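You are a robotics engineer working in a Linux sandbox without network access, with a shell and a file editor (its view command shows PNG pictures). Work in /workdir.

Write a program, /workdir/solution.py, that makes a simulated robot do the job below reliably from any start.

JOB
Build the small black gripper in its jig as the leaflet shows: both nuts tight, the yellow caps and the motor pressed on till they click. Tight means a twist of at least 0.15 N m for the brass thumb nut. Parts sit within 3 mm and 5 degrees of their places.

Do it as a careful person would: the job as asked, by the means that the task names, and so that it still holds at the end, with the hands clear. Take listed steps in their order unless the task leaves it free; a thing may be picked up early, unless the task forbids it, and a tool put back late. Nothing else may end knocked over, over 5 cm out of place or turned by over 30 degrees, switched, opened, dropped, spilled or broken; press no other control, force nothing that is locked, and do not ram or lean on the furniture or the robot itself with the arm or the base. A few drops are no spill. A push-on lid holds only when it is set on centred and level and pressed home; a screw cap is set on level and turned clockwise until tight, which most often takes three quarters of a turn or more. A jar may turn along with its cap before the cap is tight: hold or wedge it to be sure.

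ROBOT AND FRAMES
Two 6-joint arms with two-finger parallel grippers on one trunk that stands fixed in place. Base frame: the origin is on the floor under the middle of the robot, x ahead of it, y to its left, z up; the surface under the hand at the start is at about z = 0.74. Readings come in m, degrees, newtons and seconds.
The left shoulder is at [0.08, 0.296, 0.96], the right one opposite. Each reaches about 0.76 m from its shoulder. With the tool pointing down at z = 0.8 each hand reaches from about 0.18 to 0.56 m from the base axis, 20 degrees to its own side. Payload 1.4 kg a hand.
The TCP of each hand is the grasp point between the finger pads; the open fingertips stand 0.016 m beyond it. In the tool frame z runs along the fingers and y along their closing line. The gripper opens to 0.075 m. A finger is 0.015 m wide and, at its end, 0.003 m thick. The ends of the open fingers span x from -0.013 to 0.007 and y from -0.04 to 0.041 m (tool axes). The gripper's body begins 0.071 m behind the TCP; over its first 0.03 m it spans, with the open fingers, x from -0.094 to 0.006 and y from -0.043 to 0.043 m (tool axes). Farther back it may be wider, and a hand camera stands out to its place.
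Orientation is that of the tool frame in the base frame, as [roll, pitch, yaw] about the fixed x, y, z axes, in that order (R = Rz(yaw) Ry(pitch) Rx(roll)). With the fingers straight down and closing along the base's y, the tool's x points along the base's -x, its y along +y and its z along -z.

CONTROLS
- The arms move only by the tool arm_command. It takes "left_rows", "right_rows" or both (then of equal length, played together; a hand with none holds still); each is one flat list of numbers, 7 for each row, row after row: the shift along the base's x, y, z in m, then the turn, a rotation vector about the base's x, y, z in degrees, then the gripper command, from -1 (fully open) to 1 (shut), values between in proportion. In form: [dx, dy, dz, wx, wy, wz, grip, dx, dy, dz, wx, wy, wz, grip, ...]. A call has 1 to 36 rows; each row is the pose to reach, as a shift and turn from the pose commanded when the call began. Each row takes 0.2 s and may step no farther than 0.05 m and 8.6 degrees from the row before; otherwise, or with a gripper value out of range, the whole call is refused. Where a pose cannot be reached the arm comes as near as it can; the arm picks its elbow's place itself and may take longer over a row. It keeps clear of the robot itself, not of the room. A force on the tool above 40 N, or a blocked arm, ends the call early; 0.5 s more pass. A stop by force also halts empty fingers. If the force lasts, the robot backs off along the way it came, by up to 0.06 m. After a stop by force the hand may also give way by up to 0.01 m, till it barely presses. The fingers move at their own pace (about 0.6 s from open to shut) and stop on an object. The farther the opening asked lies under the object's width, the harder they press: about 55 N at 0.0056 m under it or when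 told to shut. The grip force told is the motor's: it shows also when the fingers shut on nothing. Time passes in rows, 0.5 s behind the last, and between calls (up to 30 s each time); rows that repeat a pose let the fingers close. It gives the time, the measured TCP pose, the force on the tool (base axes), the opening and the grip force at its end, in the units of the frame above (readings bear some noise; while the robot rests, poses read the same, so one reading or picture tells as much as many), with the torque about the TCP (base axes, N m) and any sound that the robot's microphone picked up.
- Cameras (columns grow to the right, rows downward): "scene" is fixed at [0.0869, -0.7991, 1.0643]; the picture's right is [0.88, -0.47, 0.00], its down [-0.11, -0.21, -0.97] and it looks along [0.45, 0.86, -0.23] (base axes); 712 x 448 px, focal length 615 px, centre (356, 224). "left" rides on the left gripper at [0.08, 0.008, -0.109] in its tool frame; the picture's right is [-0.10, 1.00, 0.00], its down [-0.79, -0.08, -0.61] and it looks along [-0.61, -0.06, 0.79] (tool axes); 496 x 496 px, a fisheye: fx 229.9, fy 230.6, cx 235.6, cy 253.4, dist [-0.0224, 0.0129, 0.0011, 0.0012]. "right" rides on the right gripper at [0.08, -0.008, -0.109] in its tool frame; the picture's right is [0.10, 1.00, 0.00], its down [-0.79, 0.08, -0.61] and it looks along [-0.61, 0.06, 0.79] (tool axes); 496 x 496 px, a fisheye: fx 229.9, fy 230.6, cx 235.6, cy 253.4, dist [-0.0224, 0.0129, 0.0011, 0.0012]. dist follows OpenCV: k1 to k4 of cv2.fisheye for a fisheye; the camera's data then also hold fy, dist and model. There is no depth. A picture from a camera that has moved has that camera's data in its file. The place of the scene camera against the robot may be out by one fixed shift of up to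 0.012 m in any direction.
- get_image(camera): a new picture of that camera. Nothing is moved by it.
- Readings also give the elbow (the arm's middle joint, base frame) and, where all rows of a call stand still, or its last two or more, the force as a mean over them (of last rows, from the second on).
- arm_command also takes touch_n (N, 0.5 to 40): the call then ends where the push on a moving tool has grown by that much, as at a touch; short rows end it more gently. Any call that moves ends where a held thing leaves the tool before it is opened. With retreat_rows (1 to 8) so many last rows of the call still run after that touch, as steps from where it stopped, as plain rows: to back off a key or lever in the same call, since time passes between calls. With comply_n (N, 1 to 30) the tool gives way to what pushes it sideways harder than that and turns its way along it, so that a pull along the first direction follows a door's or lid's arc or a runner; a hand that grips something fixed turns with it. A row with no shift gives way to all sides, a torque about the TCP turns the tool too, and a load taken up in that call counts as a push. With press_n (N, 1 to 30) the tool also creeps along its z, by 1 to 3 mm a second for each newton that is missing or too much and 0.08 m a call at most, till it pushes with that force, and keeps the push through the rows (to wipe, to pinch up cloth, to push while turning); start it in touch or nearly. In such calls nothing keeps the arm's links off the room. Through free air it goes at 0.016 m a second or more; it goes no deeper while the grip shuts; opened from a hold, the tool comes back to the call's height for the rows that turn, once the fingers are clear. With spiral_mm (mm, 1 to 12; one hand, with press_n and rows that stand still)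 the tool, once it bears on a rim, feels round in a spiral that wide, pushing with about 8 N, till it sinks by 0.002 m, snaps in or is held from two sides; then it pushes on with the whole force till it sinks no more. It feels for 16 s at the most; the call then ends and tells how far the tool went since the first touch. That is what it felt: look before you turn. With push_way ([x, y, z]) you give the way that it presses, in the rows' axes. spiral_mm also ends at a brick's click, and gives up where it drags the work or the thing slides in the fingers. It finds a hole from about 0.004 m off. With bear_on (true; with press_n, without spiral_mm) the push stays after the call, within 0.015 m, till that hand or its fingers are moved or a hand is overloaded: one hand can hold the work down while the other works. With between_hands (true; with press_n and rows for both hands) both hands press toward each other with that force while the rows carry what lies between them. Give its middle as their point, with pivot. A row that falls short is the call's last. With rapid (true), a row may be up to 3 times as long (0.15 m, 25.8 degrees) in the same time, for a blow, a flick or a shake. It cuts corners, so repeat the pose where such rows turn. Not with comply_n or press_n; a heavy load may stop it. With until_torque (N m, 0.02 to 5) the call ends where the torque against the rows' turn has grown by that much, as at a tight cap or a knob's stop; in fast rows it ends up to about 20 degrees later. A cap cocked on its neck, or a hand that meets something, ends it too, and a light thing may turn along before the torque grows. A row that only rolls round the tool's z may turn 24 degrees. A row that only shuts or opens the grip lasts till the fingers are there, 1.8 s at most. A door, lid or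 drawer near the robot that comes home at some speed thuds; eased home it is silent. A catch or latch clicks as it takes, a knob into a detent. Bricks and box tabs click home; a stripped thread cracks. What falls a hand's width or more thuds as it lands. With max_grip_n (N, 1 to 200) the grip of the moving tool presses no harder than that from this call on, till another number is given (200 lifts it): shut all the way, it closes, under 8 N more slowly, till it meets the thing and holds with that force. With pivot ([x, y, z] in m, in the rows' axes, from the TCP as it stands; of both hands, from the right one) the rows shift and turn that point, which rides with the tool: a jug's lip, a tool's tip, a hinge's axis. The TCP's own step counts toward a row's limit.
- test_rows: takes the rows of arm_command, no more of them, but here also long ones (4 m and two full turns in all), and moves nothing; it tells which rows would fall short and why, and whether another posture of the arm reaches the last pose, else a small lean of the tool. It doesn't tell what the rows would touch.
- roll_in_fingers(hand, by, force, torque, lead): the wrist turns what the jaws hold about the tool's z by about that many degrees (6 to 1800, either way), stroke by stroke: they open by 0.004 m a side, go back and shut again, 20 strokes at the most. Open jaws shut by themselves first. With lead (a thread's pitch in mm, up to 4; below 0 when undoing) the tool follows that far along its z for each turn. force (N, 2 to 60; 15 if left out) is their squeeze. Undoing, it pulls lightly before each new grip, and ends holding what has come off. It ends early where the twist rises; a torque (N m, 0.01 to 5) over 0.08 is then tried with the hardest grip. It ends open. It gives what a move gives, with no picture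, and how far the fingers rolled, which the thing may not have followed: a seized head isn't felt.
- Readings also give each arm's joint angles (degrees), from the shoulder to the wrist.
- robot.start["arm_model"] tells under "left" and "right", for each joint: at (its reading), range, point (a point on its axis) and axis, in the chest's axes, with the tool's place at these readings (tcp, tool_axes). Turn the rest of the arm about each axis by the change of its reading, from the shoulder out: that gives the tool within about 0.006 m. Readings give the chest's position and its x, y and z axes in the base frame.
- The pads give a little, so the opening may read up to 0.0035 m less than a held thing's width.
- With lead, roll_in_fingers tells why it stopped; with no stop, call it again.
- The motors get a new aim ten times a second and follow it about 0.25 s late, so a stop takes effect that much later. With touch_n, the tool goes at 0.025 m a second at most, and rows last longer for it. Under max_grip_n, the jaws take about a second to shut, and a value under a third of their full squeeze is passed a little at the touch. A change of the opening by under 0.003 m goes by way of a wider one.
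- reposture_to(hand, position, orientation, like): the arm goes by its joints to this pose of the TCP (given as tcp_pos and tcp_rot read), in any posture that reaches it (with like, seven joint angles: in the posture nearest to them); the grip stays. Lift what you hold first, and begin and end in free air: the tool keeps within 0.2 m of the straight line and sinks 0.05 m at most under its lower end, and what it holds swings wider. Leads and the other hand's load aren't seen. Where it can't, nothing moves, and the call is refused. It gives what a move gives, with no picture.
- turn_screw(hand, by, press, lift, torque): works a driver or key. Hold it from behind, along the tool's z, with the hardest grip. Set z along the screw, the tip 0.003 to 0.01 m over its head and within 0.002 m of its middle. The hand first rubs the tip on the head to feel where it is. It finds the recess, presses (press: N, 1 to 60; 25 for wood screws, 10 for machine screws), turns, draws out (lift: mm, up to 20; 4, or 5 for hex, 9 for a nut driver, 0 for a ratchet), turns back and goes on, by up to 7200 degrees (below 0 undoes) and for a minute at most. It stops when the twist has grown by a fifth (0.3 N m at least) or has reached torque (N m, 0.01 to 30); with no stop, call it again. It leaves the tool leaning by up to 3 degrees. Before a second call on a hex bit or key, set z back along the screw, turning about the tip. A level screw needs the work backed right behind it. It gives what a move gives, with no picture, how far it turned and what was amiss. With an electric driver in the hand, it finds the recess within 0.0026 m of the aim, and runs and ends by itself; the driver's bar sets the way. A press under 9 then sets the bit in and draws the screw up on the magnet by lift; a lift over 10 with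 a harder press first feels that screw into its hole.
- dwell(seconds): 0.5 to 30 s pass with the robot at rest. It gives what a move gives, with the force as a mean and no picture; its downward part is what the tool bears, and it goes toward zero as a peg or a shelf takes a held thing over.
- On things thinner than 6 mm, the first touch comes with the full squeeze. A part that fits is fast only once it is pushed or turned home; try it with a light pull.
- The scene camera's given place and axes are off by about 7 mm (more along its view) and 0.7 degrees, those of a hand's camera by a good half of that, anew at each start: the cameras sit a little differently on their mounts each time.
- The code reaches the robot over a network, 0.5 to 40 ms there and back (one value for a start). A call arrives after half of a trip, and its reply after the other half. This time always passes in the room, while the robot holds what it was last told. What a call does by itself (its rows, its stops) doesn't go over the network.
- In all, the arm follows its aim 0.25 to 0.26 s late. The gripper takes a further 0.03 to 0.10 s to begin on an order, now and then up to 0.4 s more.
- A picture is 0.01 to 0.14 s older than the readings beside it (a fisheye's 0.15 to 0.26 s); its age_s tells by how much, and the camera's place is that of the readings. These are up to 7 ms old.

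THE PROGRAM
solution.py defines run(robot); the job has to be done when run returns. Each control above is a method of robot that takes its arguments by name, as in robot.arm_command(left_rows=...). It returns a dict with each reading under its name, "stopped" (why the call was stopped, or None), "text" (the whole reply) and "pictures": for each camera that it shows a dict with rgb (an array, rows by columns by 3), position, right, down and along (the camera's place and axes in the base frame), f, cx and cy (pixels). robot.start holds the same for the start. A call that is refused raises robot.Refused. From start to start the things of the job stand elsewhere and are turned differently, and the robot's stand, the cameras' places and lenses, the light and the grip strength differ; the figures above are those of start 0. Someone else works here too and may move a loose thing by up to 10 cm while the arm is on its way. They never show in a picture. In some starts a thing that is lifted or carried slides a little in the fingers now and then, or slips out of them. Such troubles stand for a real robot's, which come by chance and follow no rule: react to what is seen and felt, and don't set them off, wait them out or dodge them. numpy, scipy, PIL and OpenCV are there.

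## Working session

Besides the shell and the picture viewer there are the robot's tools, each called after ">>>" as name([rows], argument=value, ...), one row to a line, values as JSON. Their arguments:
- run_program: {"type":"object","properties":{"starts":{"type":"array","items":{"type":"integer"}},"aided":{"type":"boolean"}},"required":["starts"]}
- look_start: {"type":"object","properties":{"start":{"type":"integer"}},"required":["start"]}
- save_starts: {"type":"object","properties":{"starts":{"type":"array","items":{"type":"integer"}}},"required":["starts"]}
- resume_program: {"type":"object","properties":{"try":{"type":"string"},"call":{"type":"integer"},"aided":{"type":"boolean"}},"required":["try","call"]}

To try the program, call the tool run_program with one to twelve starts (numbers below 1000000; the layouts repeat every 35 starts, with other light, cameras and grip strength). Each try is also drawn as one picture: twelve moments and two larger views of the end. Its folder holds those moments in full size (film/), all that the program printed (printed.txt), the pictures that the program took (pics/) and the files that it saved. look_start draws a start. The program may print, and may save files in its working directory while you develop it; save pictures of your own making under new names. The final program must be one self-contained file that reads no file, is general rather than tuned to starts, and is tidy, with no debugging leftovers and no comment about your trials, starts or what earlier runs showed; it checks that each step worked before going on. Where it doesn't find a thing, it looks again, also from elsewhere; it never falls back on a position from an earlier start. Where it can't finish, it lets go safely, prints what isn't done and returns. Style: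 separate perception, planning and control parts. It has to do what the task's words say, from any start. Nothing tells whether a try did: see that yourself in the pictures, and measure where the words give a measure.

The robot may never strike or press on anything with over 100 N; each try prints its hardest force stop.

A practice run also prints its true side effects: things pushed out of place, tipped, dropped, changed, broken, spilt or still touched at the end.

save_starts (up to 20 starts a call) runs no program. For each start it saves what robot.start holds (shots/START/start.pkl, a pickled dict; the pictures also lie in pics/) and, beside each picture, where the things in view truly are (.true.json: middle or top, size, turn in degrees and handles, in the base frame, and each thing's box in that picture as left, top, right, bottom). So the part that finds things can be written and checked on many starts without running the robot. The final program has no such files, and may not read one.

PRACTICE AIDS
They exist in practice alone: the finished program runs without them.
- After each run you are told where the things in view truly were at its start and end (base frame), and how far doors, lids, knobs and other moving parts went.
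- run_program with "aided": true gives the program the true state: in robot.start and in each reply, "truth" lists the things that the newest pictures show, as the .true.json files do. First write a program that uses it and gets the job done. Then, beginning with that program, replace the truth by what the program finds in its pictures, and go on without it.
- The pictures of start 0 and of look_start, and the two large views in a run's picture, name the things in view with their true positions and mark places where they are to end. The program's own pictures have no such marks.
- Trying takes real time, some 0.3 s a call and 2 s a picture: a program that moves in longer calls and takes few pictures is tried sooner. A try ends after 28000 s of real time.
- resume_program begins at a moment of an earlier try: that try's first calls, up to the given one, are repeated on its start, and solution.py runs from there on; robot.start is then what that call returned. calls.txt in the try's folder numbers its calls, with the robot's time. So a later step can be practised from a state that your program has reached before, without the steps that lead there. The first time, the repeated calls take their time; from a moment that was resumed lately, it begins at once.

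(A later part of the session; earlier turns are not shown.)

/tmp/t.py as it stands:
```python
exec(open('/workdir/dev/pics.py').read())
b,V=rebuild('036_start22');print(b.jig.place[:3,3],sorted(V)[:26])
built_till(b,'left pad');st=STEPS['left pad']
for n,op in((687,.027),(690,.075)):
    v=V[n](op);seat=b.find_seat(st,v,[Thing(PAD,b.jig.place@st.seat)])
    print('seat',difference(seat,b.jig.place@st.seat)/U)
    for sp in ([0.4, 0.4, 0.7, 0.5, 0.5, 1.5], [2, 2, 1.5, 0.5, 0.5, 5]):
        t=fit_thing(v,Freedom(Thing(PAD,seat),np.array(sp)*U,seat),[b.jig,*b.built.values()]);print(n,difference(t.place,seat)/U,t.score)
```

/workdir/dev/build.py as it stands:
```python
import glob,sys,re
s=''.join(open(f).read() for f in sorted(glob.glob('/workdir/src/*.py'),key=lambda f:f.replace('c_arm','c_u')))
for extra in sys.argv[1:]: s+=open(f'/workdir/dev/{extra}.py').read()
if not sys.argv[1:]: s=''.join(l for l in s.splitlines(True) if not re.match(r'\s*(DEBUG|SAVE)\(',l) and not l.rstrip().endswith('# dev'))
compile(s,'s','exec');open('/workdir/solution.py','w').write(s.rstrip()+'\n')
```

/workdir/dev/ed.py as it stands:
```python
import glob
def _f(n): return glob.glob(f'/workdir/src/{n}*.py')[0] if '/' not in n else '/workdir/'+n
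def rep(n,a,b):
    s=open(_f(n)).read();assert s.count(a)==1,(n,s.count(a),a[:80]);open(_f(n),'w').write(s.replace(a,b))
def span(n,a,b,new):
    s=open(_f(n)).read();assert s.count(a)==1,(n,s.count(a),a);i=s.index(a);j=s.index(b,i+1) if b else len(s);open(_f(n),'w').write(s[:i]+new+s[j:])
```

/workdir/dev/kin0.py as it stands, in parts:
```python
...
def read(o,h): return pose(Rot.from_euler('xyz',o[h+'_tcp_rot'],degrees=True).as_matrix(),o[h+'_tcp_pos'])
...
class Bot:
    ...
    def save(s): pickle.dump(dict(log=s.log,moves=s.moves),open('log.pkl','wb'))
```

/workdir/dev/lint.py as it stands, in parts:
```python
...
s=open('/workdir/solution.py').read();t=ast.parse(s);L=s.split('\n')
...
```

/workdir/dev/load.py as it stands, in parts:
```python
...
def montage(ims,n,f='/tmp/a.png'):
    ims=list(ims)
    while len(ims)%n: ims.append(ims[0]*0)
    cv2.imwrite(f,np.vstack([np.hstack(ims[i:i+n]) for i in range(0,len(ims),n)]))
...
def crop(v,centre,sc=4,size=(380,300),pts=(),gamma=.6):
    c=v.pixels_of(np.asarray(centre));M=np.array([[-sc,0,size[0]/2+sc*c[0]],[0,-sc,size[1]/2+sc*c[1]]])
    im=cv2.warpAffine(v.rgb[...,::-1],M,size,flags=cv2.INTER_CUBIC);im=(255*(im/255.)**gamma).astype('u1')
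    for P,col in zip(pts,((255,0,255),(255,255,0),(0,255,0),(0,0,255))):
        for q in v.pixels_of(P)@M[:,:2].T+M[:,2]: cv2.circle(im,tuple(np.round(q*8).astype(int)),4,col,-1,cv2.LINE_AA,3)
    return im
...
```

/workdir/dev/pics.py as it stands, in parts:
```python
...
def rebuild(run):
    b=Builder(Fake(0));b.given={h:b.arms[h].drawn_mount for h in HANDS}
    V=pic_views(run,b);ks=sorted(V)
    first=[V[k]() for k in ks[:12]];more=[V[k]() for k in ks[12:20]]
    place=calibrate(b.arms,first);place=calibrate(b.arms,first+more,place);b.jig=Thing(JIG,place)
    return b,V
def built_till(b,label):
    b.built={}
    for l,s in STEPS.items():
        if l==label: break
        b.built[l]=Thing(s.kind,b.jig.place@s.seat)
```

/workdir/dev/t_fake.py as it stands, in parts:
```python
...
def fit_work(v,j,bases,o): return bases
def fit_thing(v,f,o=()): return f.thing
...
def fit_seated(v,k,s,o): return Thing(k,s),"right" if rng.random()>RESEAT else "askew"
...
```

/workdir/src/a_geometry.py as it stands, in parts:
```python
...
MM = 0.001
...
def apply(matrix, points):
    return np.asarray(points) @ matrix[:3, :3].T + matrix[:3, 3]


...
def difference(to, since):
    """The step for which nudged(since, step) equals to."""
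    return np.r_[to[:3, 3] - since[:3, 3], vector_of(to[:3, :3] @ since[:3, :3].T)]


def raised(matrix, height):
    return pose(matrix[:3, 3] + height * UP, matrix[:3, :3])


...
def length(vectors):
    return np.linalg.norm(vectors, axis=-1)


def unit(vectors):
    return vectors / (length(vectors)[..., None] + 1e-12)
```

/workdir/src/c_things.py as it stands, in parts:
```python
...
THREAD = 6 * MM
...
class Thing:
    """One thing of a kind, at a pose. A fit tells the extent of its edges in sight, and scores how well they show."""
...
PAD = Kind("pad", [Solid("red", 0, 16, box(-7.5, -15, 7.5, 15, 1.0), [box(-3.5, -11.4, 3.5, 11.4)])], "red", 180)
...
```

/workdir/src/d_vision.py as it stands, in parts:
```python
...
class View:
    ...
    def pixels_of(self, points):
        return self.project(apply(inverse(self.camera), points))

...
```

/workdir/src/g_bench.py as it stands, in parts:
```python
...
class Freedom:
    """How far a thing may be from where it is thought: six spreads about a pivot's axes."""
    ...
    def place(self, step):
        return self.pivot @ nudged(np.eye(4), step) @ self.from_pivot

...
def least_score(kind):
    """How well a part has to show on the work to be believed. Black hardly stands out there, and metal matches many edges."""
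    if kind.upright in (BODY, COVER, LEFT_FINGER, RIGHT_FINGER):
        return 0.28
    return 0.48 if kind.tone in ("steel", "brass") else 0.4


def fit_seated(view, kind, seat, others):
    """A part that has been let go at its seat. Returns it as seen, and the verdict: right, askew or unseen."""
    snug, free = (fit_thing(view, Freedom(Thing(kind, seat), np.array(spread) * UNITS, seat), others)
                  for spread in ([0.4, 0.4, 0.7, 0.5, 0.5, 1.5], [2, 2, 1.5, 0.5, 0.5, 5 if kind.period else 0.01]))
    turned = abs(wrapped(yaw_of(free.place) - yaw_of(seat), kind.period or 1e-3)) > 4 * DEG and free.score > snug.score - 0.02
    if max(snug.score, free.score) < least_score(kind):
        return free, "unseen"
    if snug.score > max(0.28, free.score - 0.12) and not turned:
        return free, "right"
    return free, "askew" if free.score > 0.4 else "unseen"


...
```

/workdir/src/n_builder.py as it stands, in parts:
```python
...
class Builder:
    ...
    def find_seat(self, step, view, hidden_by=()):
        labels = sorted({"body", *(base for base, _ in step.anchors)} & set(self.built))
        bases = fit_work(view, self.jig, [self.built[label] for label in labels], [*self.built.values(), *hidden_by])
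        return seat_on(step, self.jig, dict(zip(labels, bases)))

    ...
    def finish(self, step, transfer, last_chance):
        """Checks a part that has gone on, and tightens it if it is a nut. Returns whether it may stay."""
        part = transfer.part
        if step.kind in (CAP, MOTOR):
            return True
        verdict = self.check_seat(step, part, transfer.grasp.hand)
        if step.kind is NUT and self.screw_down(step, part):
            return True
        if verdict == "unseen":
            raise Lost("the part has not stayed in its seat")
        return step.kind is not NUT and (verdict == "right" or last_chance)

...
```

```bash
cd /workdir && cat > /tmp/e.py <<'E'
exec(open('dev/ed.py').read())
rep('g_','''    """A part that has been let go at its seat. Returns it as seen, and the verdict: right, askew or unseen."""
''','''    """A part that has been let go at its seat. Returns it as seen, and the verdict: right, askew or unseen.

    One view hardly tells the part's distance, so a shift along the line of sight does not count.
    """
''')
rep('g_','''    if max(snug.score, free.score) < least_score(kind):
        return free, "unseen"
    if snug.score > max(0.28, free.score - 0.12) and not turned:
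''','''    aside = length(np.cross(free.middle - snug.middle, unit(snug.middle - view.camera[:3, 3])))
    if max(snug.score, free.score) < least_score(kind):
        return free, "unseen"
    if (aside < MM or snug.score > max(0.28, free.score - 0.12)) and not turned:
''')
rep('n_','''        """Checks a part that has gone on, and tightens it if it is a nut. Returns whether it may stay."""
''','''        """Checks a part that has gone on, and tightens it if it is a nut. Returns whether it may stay.

        A pad always stays on its tab, which keeps it in line: drawing it off might lift the finger too.
        """
''')
rep('n_','''(verdict == "right" or last_chance)''','''(verdict == "right" or step.kind is PAD or last_chance)''')
E
python /tmp/e.py && python dev/build.py && python dev/lint.py; diff -r src old/src_036; cat >> /tmp/t.py <<'E'
for n,op in((687,.027),(690,.075),(741,.027)):
    v=V[n](op);seat=b.find_seat(st,v,[Thing(PAD,b.jig.place@st.seat)]);s,verdict=fit_seated(v,PAD,seat,[b.jig,*b.built.values()]);print(n,verdict,s.score,difference(s.place,seat)/U)
E
python /tmp/t.py | tail -3
python - <<'E'
import glob
from PIL import Image,ImageDraw
runs=[137,223,20,21,23,24,25,26,27,28,29]
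W=Image.new('RGB',(4*480,3*380))
for i,r in enumerate(runs):
    f=sorted(glob.glob(f'/workdir/runs/036_start{r}/film/11_*.png'))[0];im=Image.open(f).convert('RGB')
    im=im.crop((260,240,420,366)).resize((480,378),Image.LANCZOS);ImageDraw.Draw(im).text((4,4),str(r),fill=(255,255,0));W.paste(im,(480*(i%4),380*(i//4)))
W.save('/tmp/b.png')
E
```

```text
diff -r src/g_bench.py old/src_036/g_bench.py
56,59c56
<     """A part that has been let go at its seat. Returns it as seen, and the verdict: right, askew or unseen.
< 
<     One view hardly tells the part's distance, so a shift along the line of sight does not count.
<     """
---
>     """A part that has been let go at its seat. Returns it as seen, and the verdict: right, askew or unseen."""
63d59
<     aside = length(np.cross(free.middle - snug.middle, unit(snug.middle - view.camera[:3, 3])))
66c62
<     if (aside < MM or snug.score > max(0.28, free.score - 0.12)) and not turned:
---
>     if snug.score > max(0.28, free.score - 0.12) and not turned:
diff -r src/n_builder.py old/src_036/n_builder.py
607,610c607
<         """Checks a part that has gone on, and tightens it if it is a nut. Returns whether it may stay.
< 
<         A pad always stays on its tab, which keeps it in line: drawing it off might lift the finger too.
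<         """
---
>         """Checks a part that has gone on, and tightens it if it is a nut. Returns whether it may stay."""
619c616
<         return step.kind is not NUT and (verdict == "right" or step.kind is PAD or last_chance)
---
>         return step.kind is not NUT and (verdict == "right" or last_chance)
687 right 0.7751701511116489 [ 2.53 -0.03 -1.26 -0.03 -0.2   0.9 ]
690 right 0.7605608578562034 [ 2.81 -0.06 -1.43 -0.11 -0.18  0.83]
741 askew 0.7145430309867467 [-1.35  0.45 -7.78  0.06  0.16  1.54]
```

View /tmp/b.png

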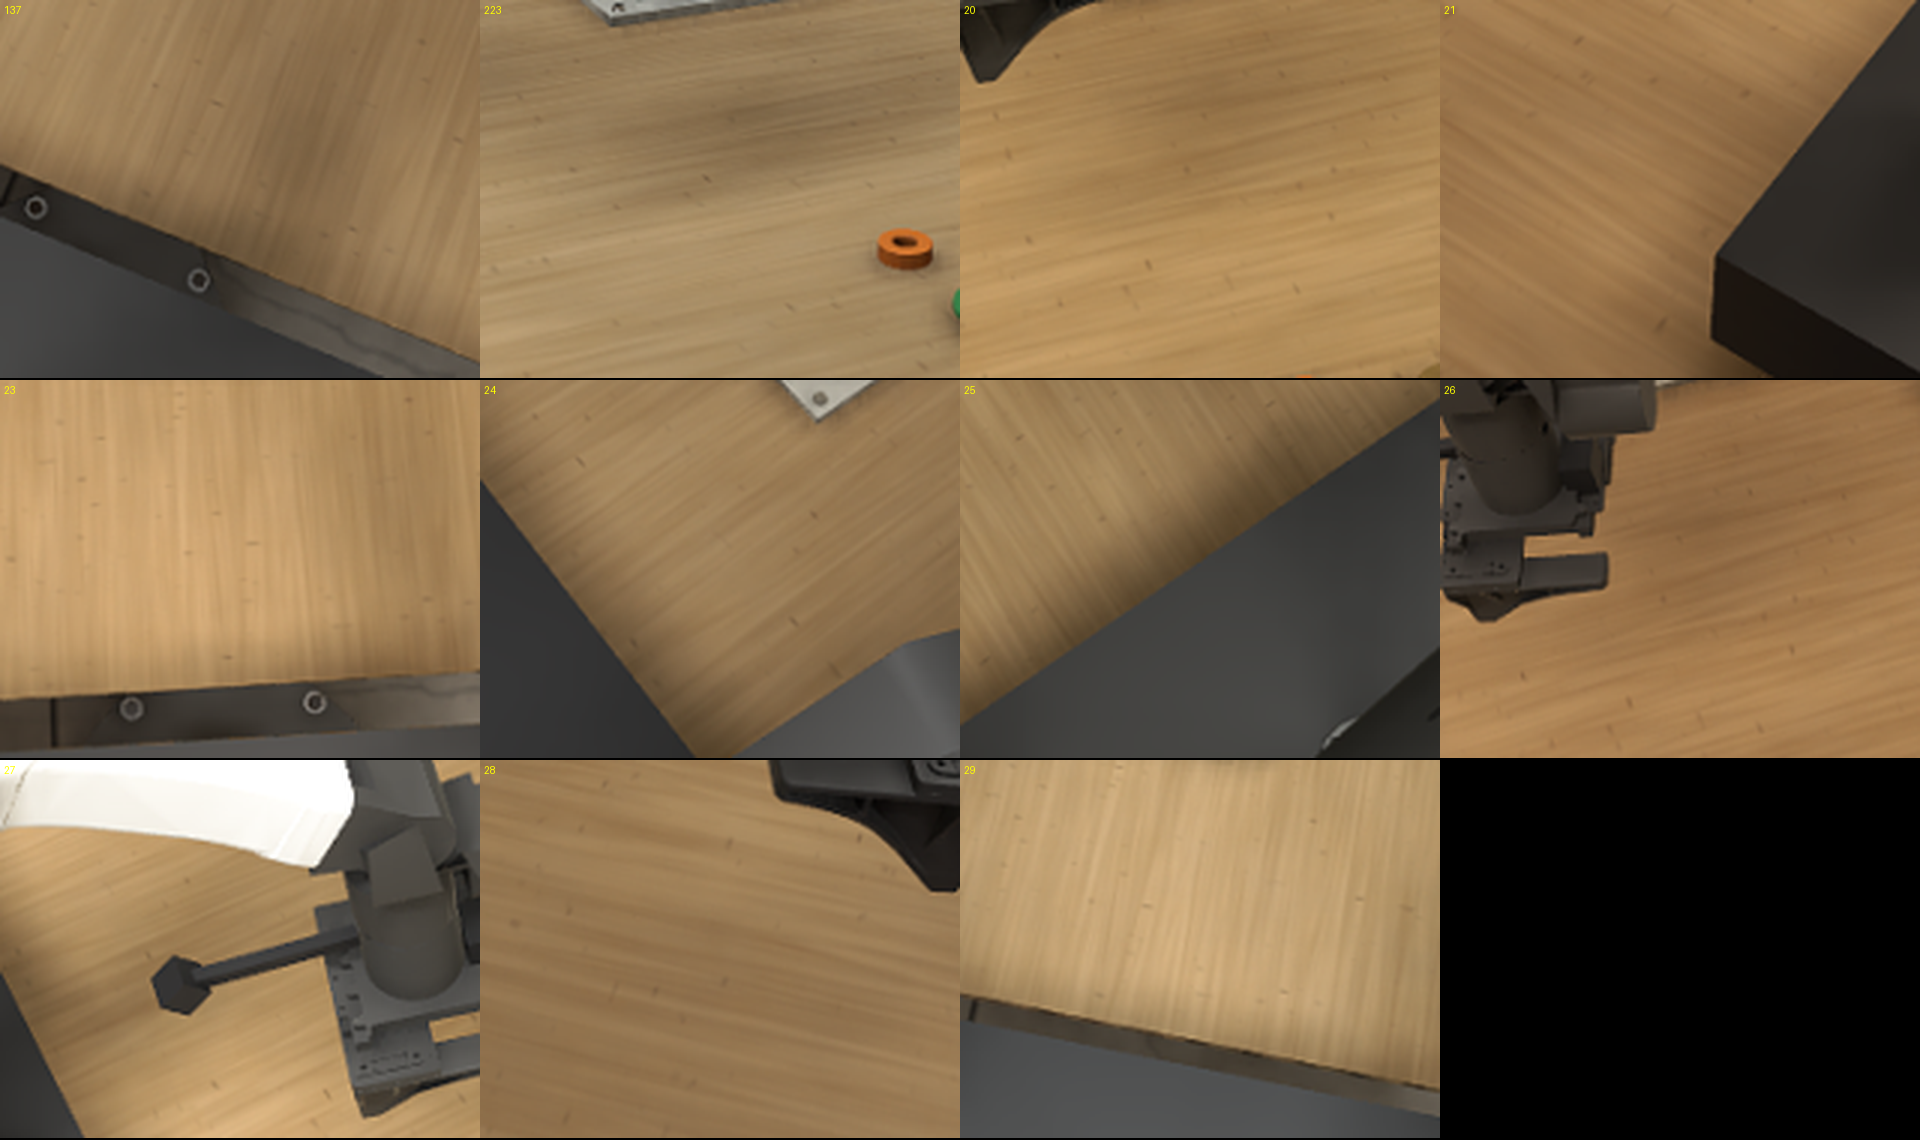

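```bash
cd /workdir && cat > dev/last.py <<'E'
exec(open('/workdir/dev/pics.py').read())
ims=[]
for run in sorted(glob.glob(f'/workdir/runs/{sys.argv[1]}_*')):
    run=os.path.basename(run);b,V=rebuild(run);built_till(b,None);best=None
    for l in('left nut','right nut'): b.built[l].place=raised(b.built[l].place,-THREAD)
    mid=apply(b.jig.place,(0,0.02,0.03));vs=[V[k]() for k in sorted(V)[-3:]]
    v=min(vs,key=lambda v:length(v.pixels_of(b.built['motor'].middle)-(235,150)))
    fit_work(v,b.jig,[],list(b.built.values()))
    out=[]
    for l in('motor','left nut','right nut'):
        p=b.built[l];t=fit_thing(v,Freedom(p,np.array([.4,.4,3,.3,.3,.01])*U),[q for q in b.built.values() if q is not p]);out.append('%s dz %.1f (%.2f)'%(l,(t.middle-p.middle)[2]/MM,t.score))
    print(run,*out,sep='  ')
    im=crop(v,mid,2,(460,460),gamma=.8);cv2.putText(im,run[4:],(5,20),0,.6,(0,255,255),2);ims.append(im)
montage(ims,4)
E
python dev/last.py 036
```

```text
036_start137  motor dz 0.2 (0.25)  left nut dz 0.4 (0.70)  right nut dz -0.7 (0.72)
036_start20  motor dz 7.0 (0.29)  left nut dz -0.7 (0.77)  right nut dz 1.2 (0.23)
036_start21  motor dz -2.2 (0.54)  left nut dz -1.2 (0.77)  right nut dz -1.3 (0.74)
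036_start22  motor dz 0.4 (0.18)  left nut dz 0.3 (0.16)  right nut dz 0.0 (0.00)
036_start223  motor dz -1.8 (0.25)  left nut dz 0.1 (0.79)  right nut dz -6.5 (0.35)
036_start23  motor dz -5.3 (0.26)  left nut dz -0.5 (0.79)  right nut dz 0.0 (0.00)
036_start24  motor dz -2.6 (0.47)  left nut dz -0.3 (0.72)  right nut dz -1.2 (0.67)
036_start25  motor dz -4.0 (0.28)  left nut dz -0.8 (0.76)  right nut dz -6.2 (0.25)
036_start26  motor dz -5.7 (0.31)  left nut dz -0.1 (0.75)  right nut dz -1.2 (0.74)
036_start27  motor dz -1.6 (0.47)  left nut dz -0.6 (0.82)  right nut dz -1.0 (0.65)
036_start28  motor dz -1.5 (0.51)  left nut dz 0.7 (0.81)  right nut dz -1.5 (0.75)
036_start29  motor dz -1.6 (0.47)  left nut dz 0.8 (0.83)  right nut dz -0.1 (0.57)
```

View /tmp/a.png

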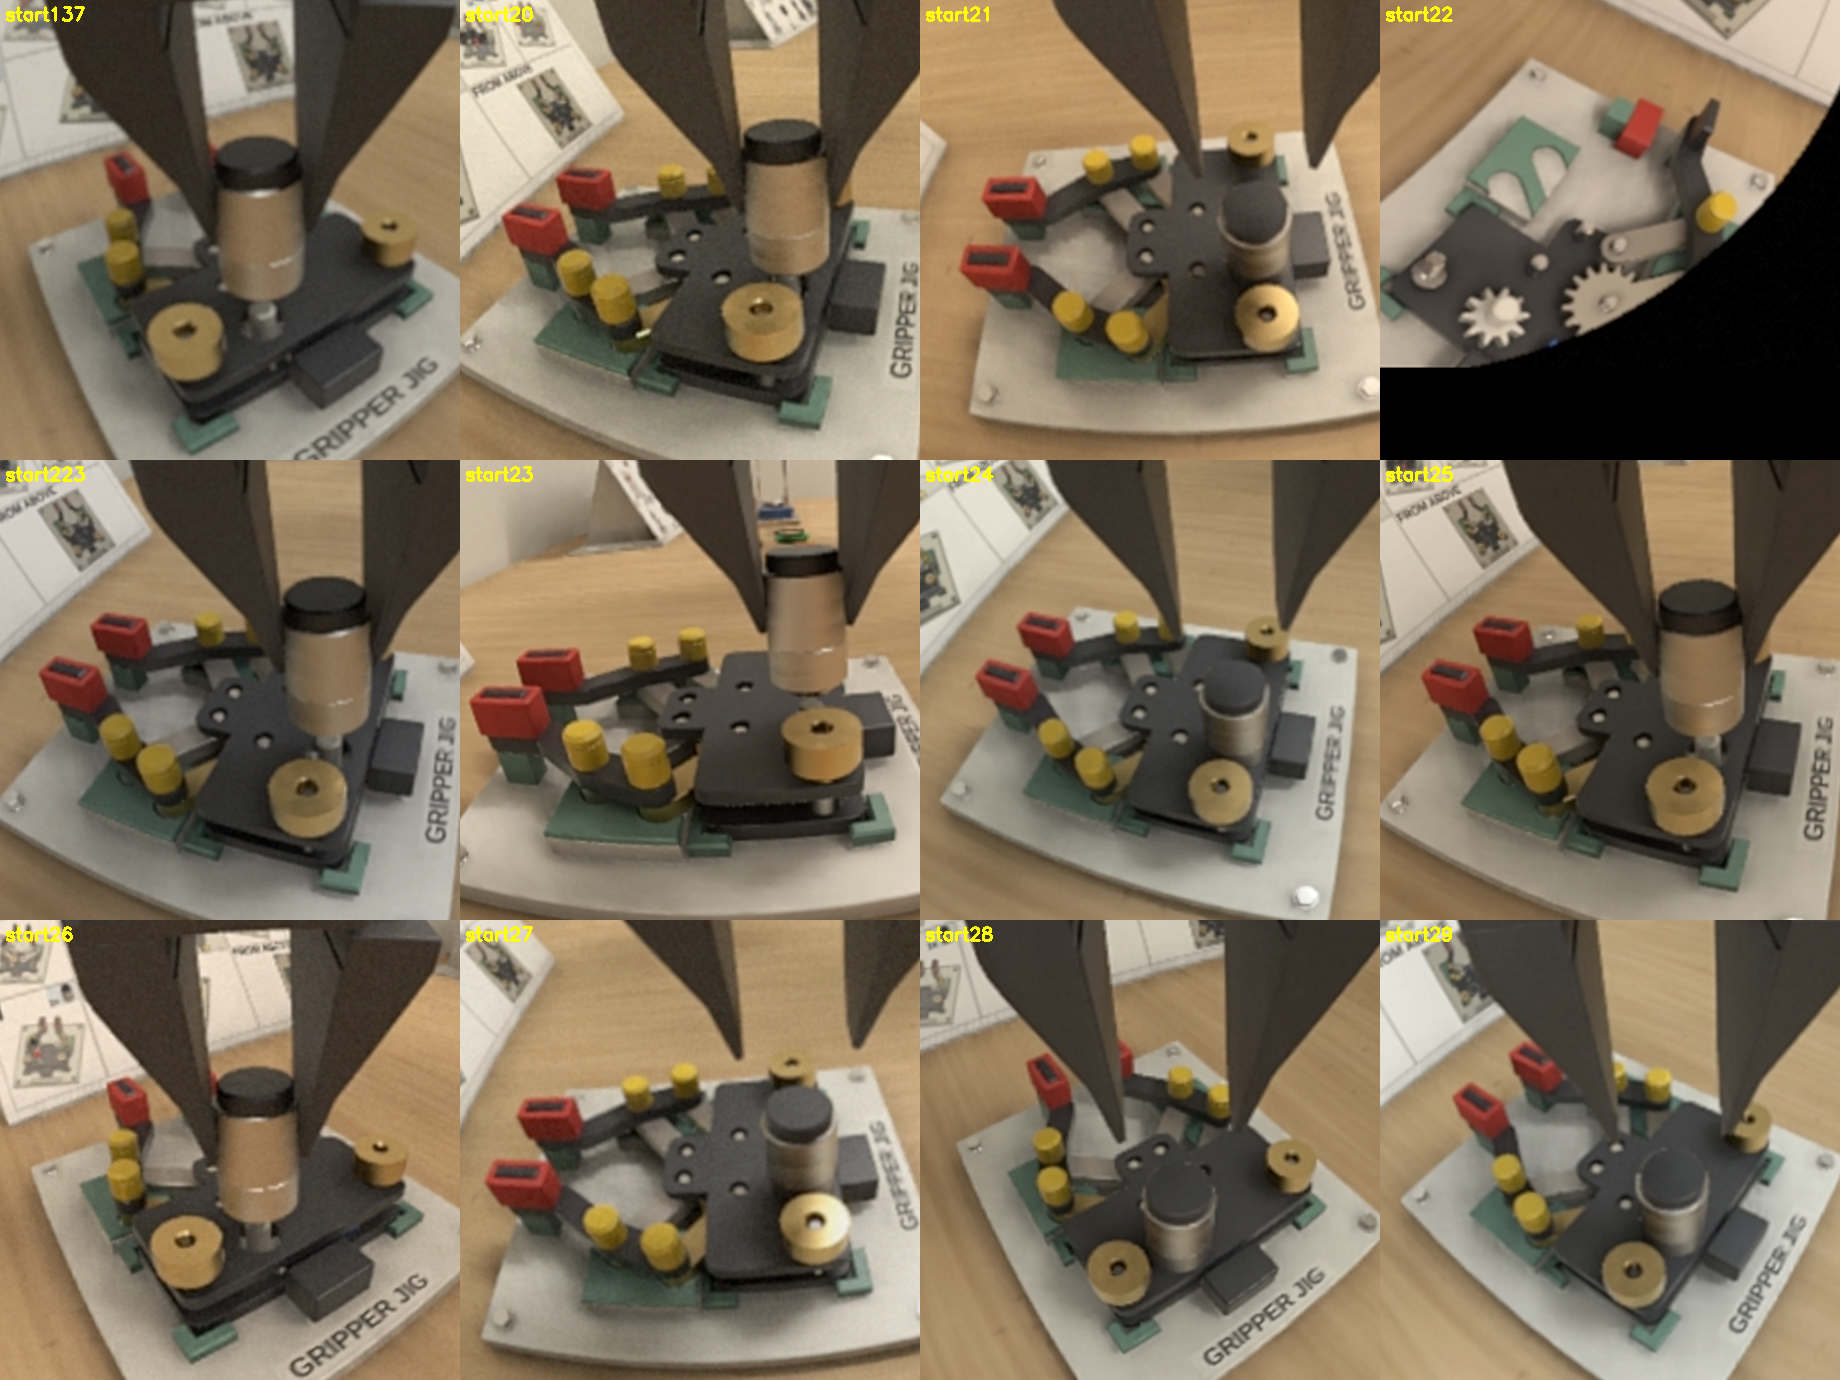

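```bash
cd /workdir && sed -i 's/sorted(V)\[-3:\]/sorted(V)[-2:]/' dev/last.py && python dev/last.py 036
```

```text
036_start137  motor dz 0.2 (0.75)  left nut dz -0.4 (0.59)  right nut dz -0.3 (0.83)
036_start20  motor dz 0.4 (0.65)  left nut dz -0.6 (0.59)  right nut dz 0.3 (0.77)
036_start21  motor dz -2.2 (0.54)  left nut dz -1.2 (0.77)  right nut dz -1.3 (0.74)
036_start22  motor dz -6.0 (0.17)  left nut dz -3.0 (0.17)  right nut dz 0.0 (0.00)
036_start223  motor dz 0.3 (0.71)  left nut dz -1.1 (0.62)  right nut dz -0.7 (0.80)
036_start23  motor dz 0.5 (0.68)  left nut dz -0.2 (0.55)  right nut dz 0.1 (0.73)
036_start24  motor dz -2.6 (0.47)  left nut dz -0.3 (0.72)  right nut dz -1.2 (0.67)
036_start25  motor dz 0.5 (0.62)  left nut dz 0.3 (0.57)  right nut dz 0.2 (0.78)
036_start26  motor dz 0.6 (0.68)  left nut dz -0.2 (0.62)  right nut dz 0.8 (0.80)
036_start27  motor dz -1.6 (0.47)  left nut dz -0.6 (0.82)  right nut dz -1.0 (0.65)
036_start28  motor dz -1.5 (0.51)  left nut dz 0.7 (0.81)  right nut dz -1.5 (0.75)
036_start29  motor dz -1.6 (0.47)  left nut dz 0.8 (0.83)  right nut dz -0.1 (0.57)
```

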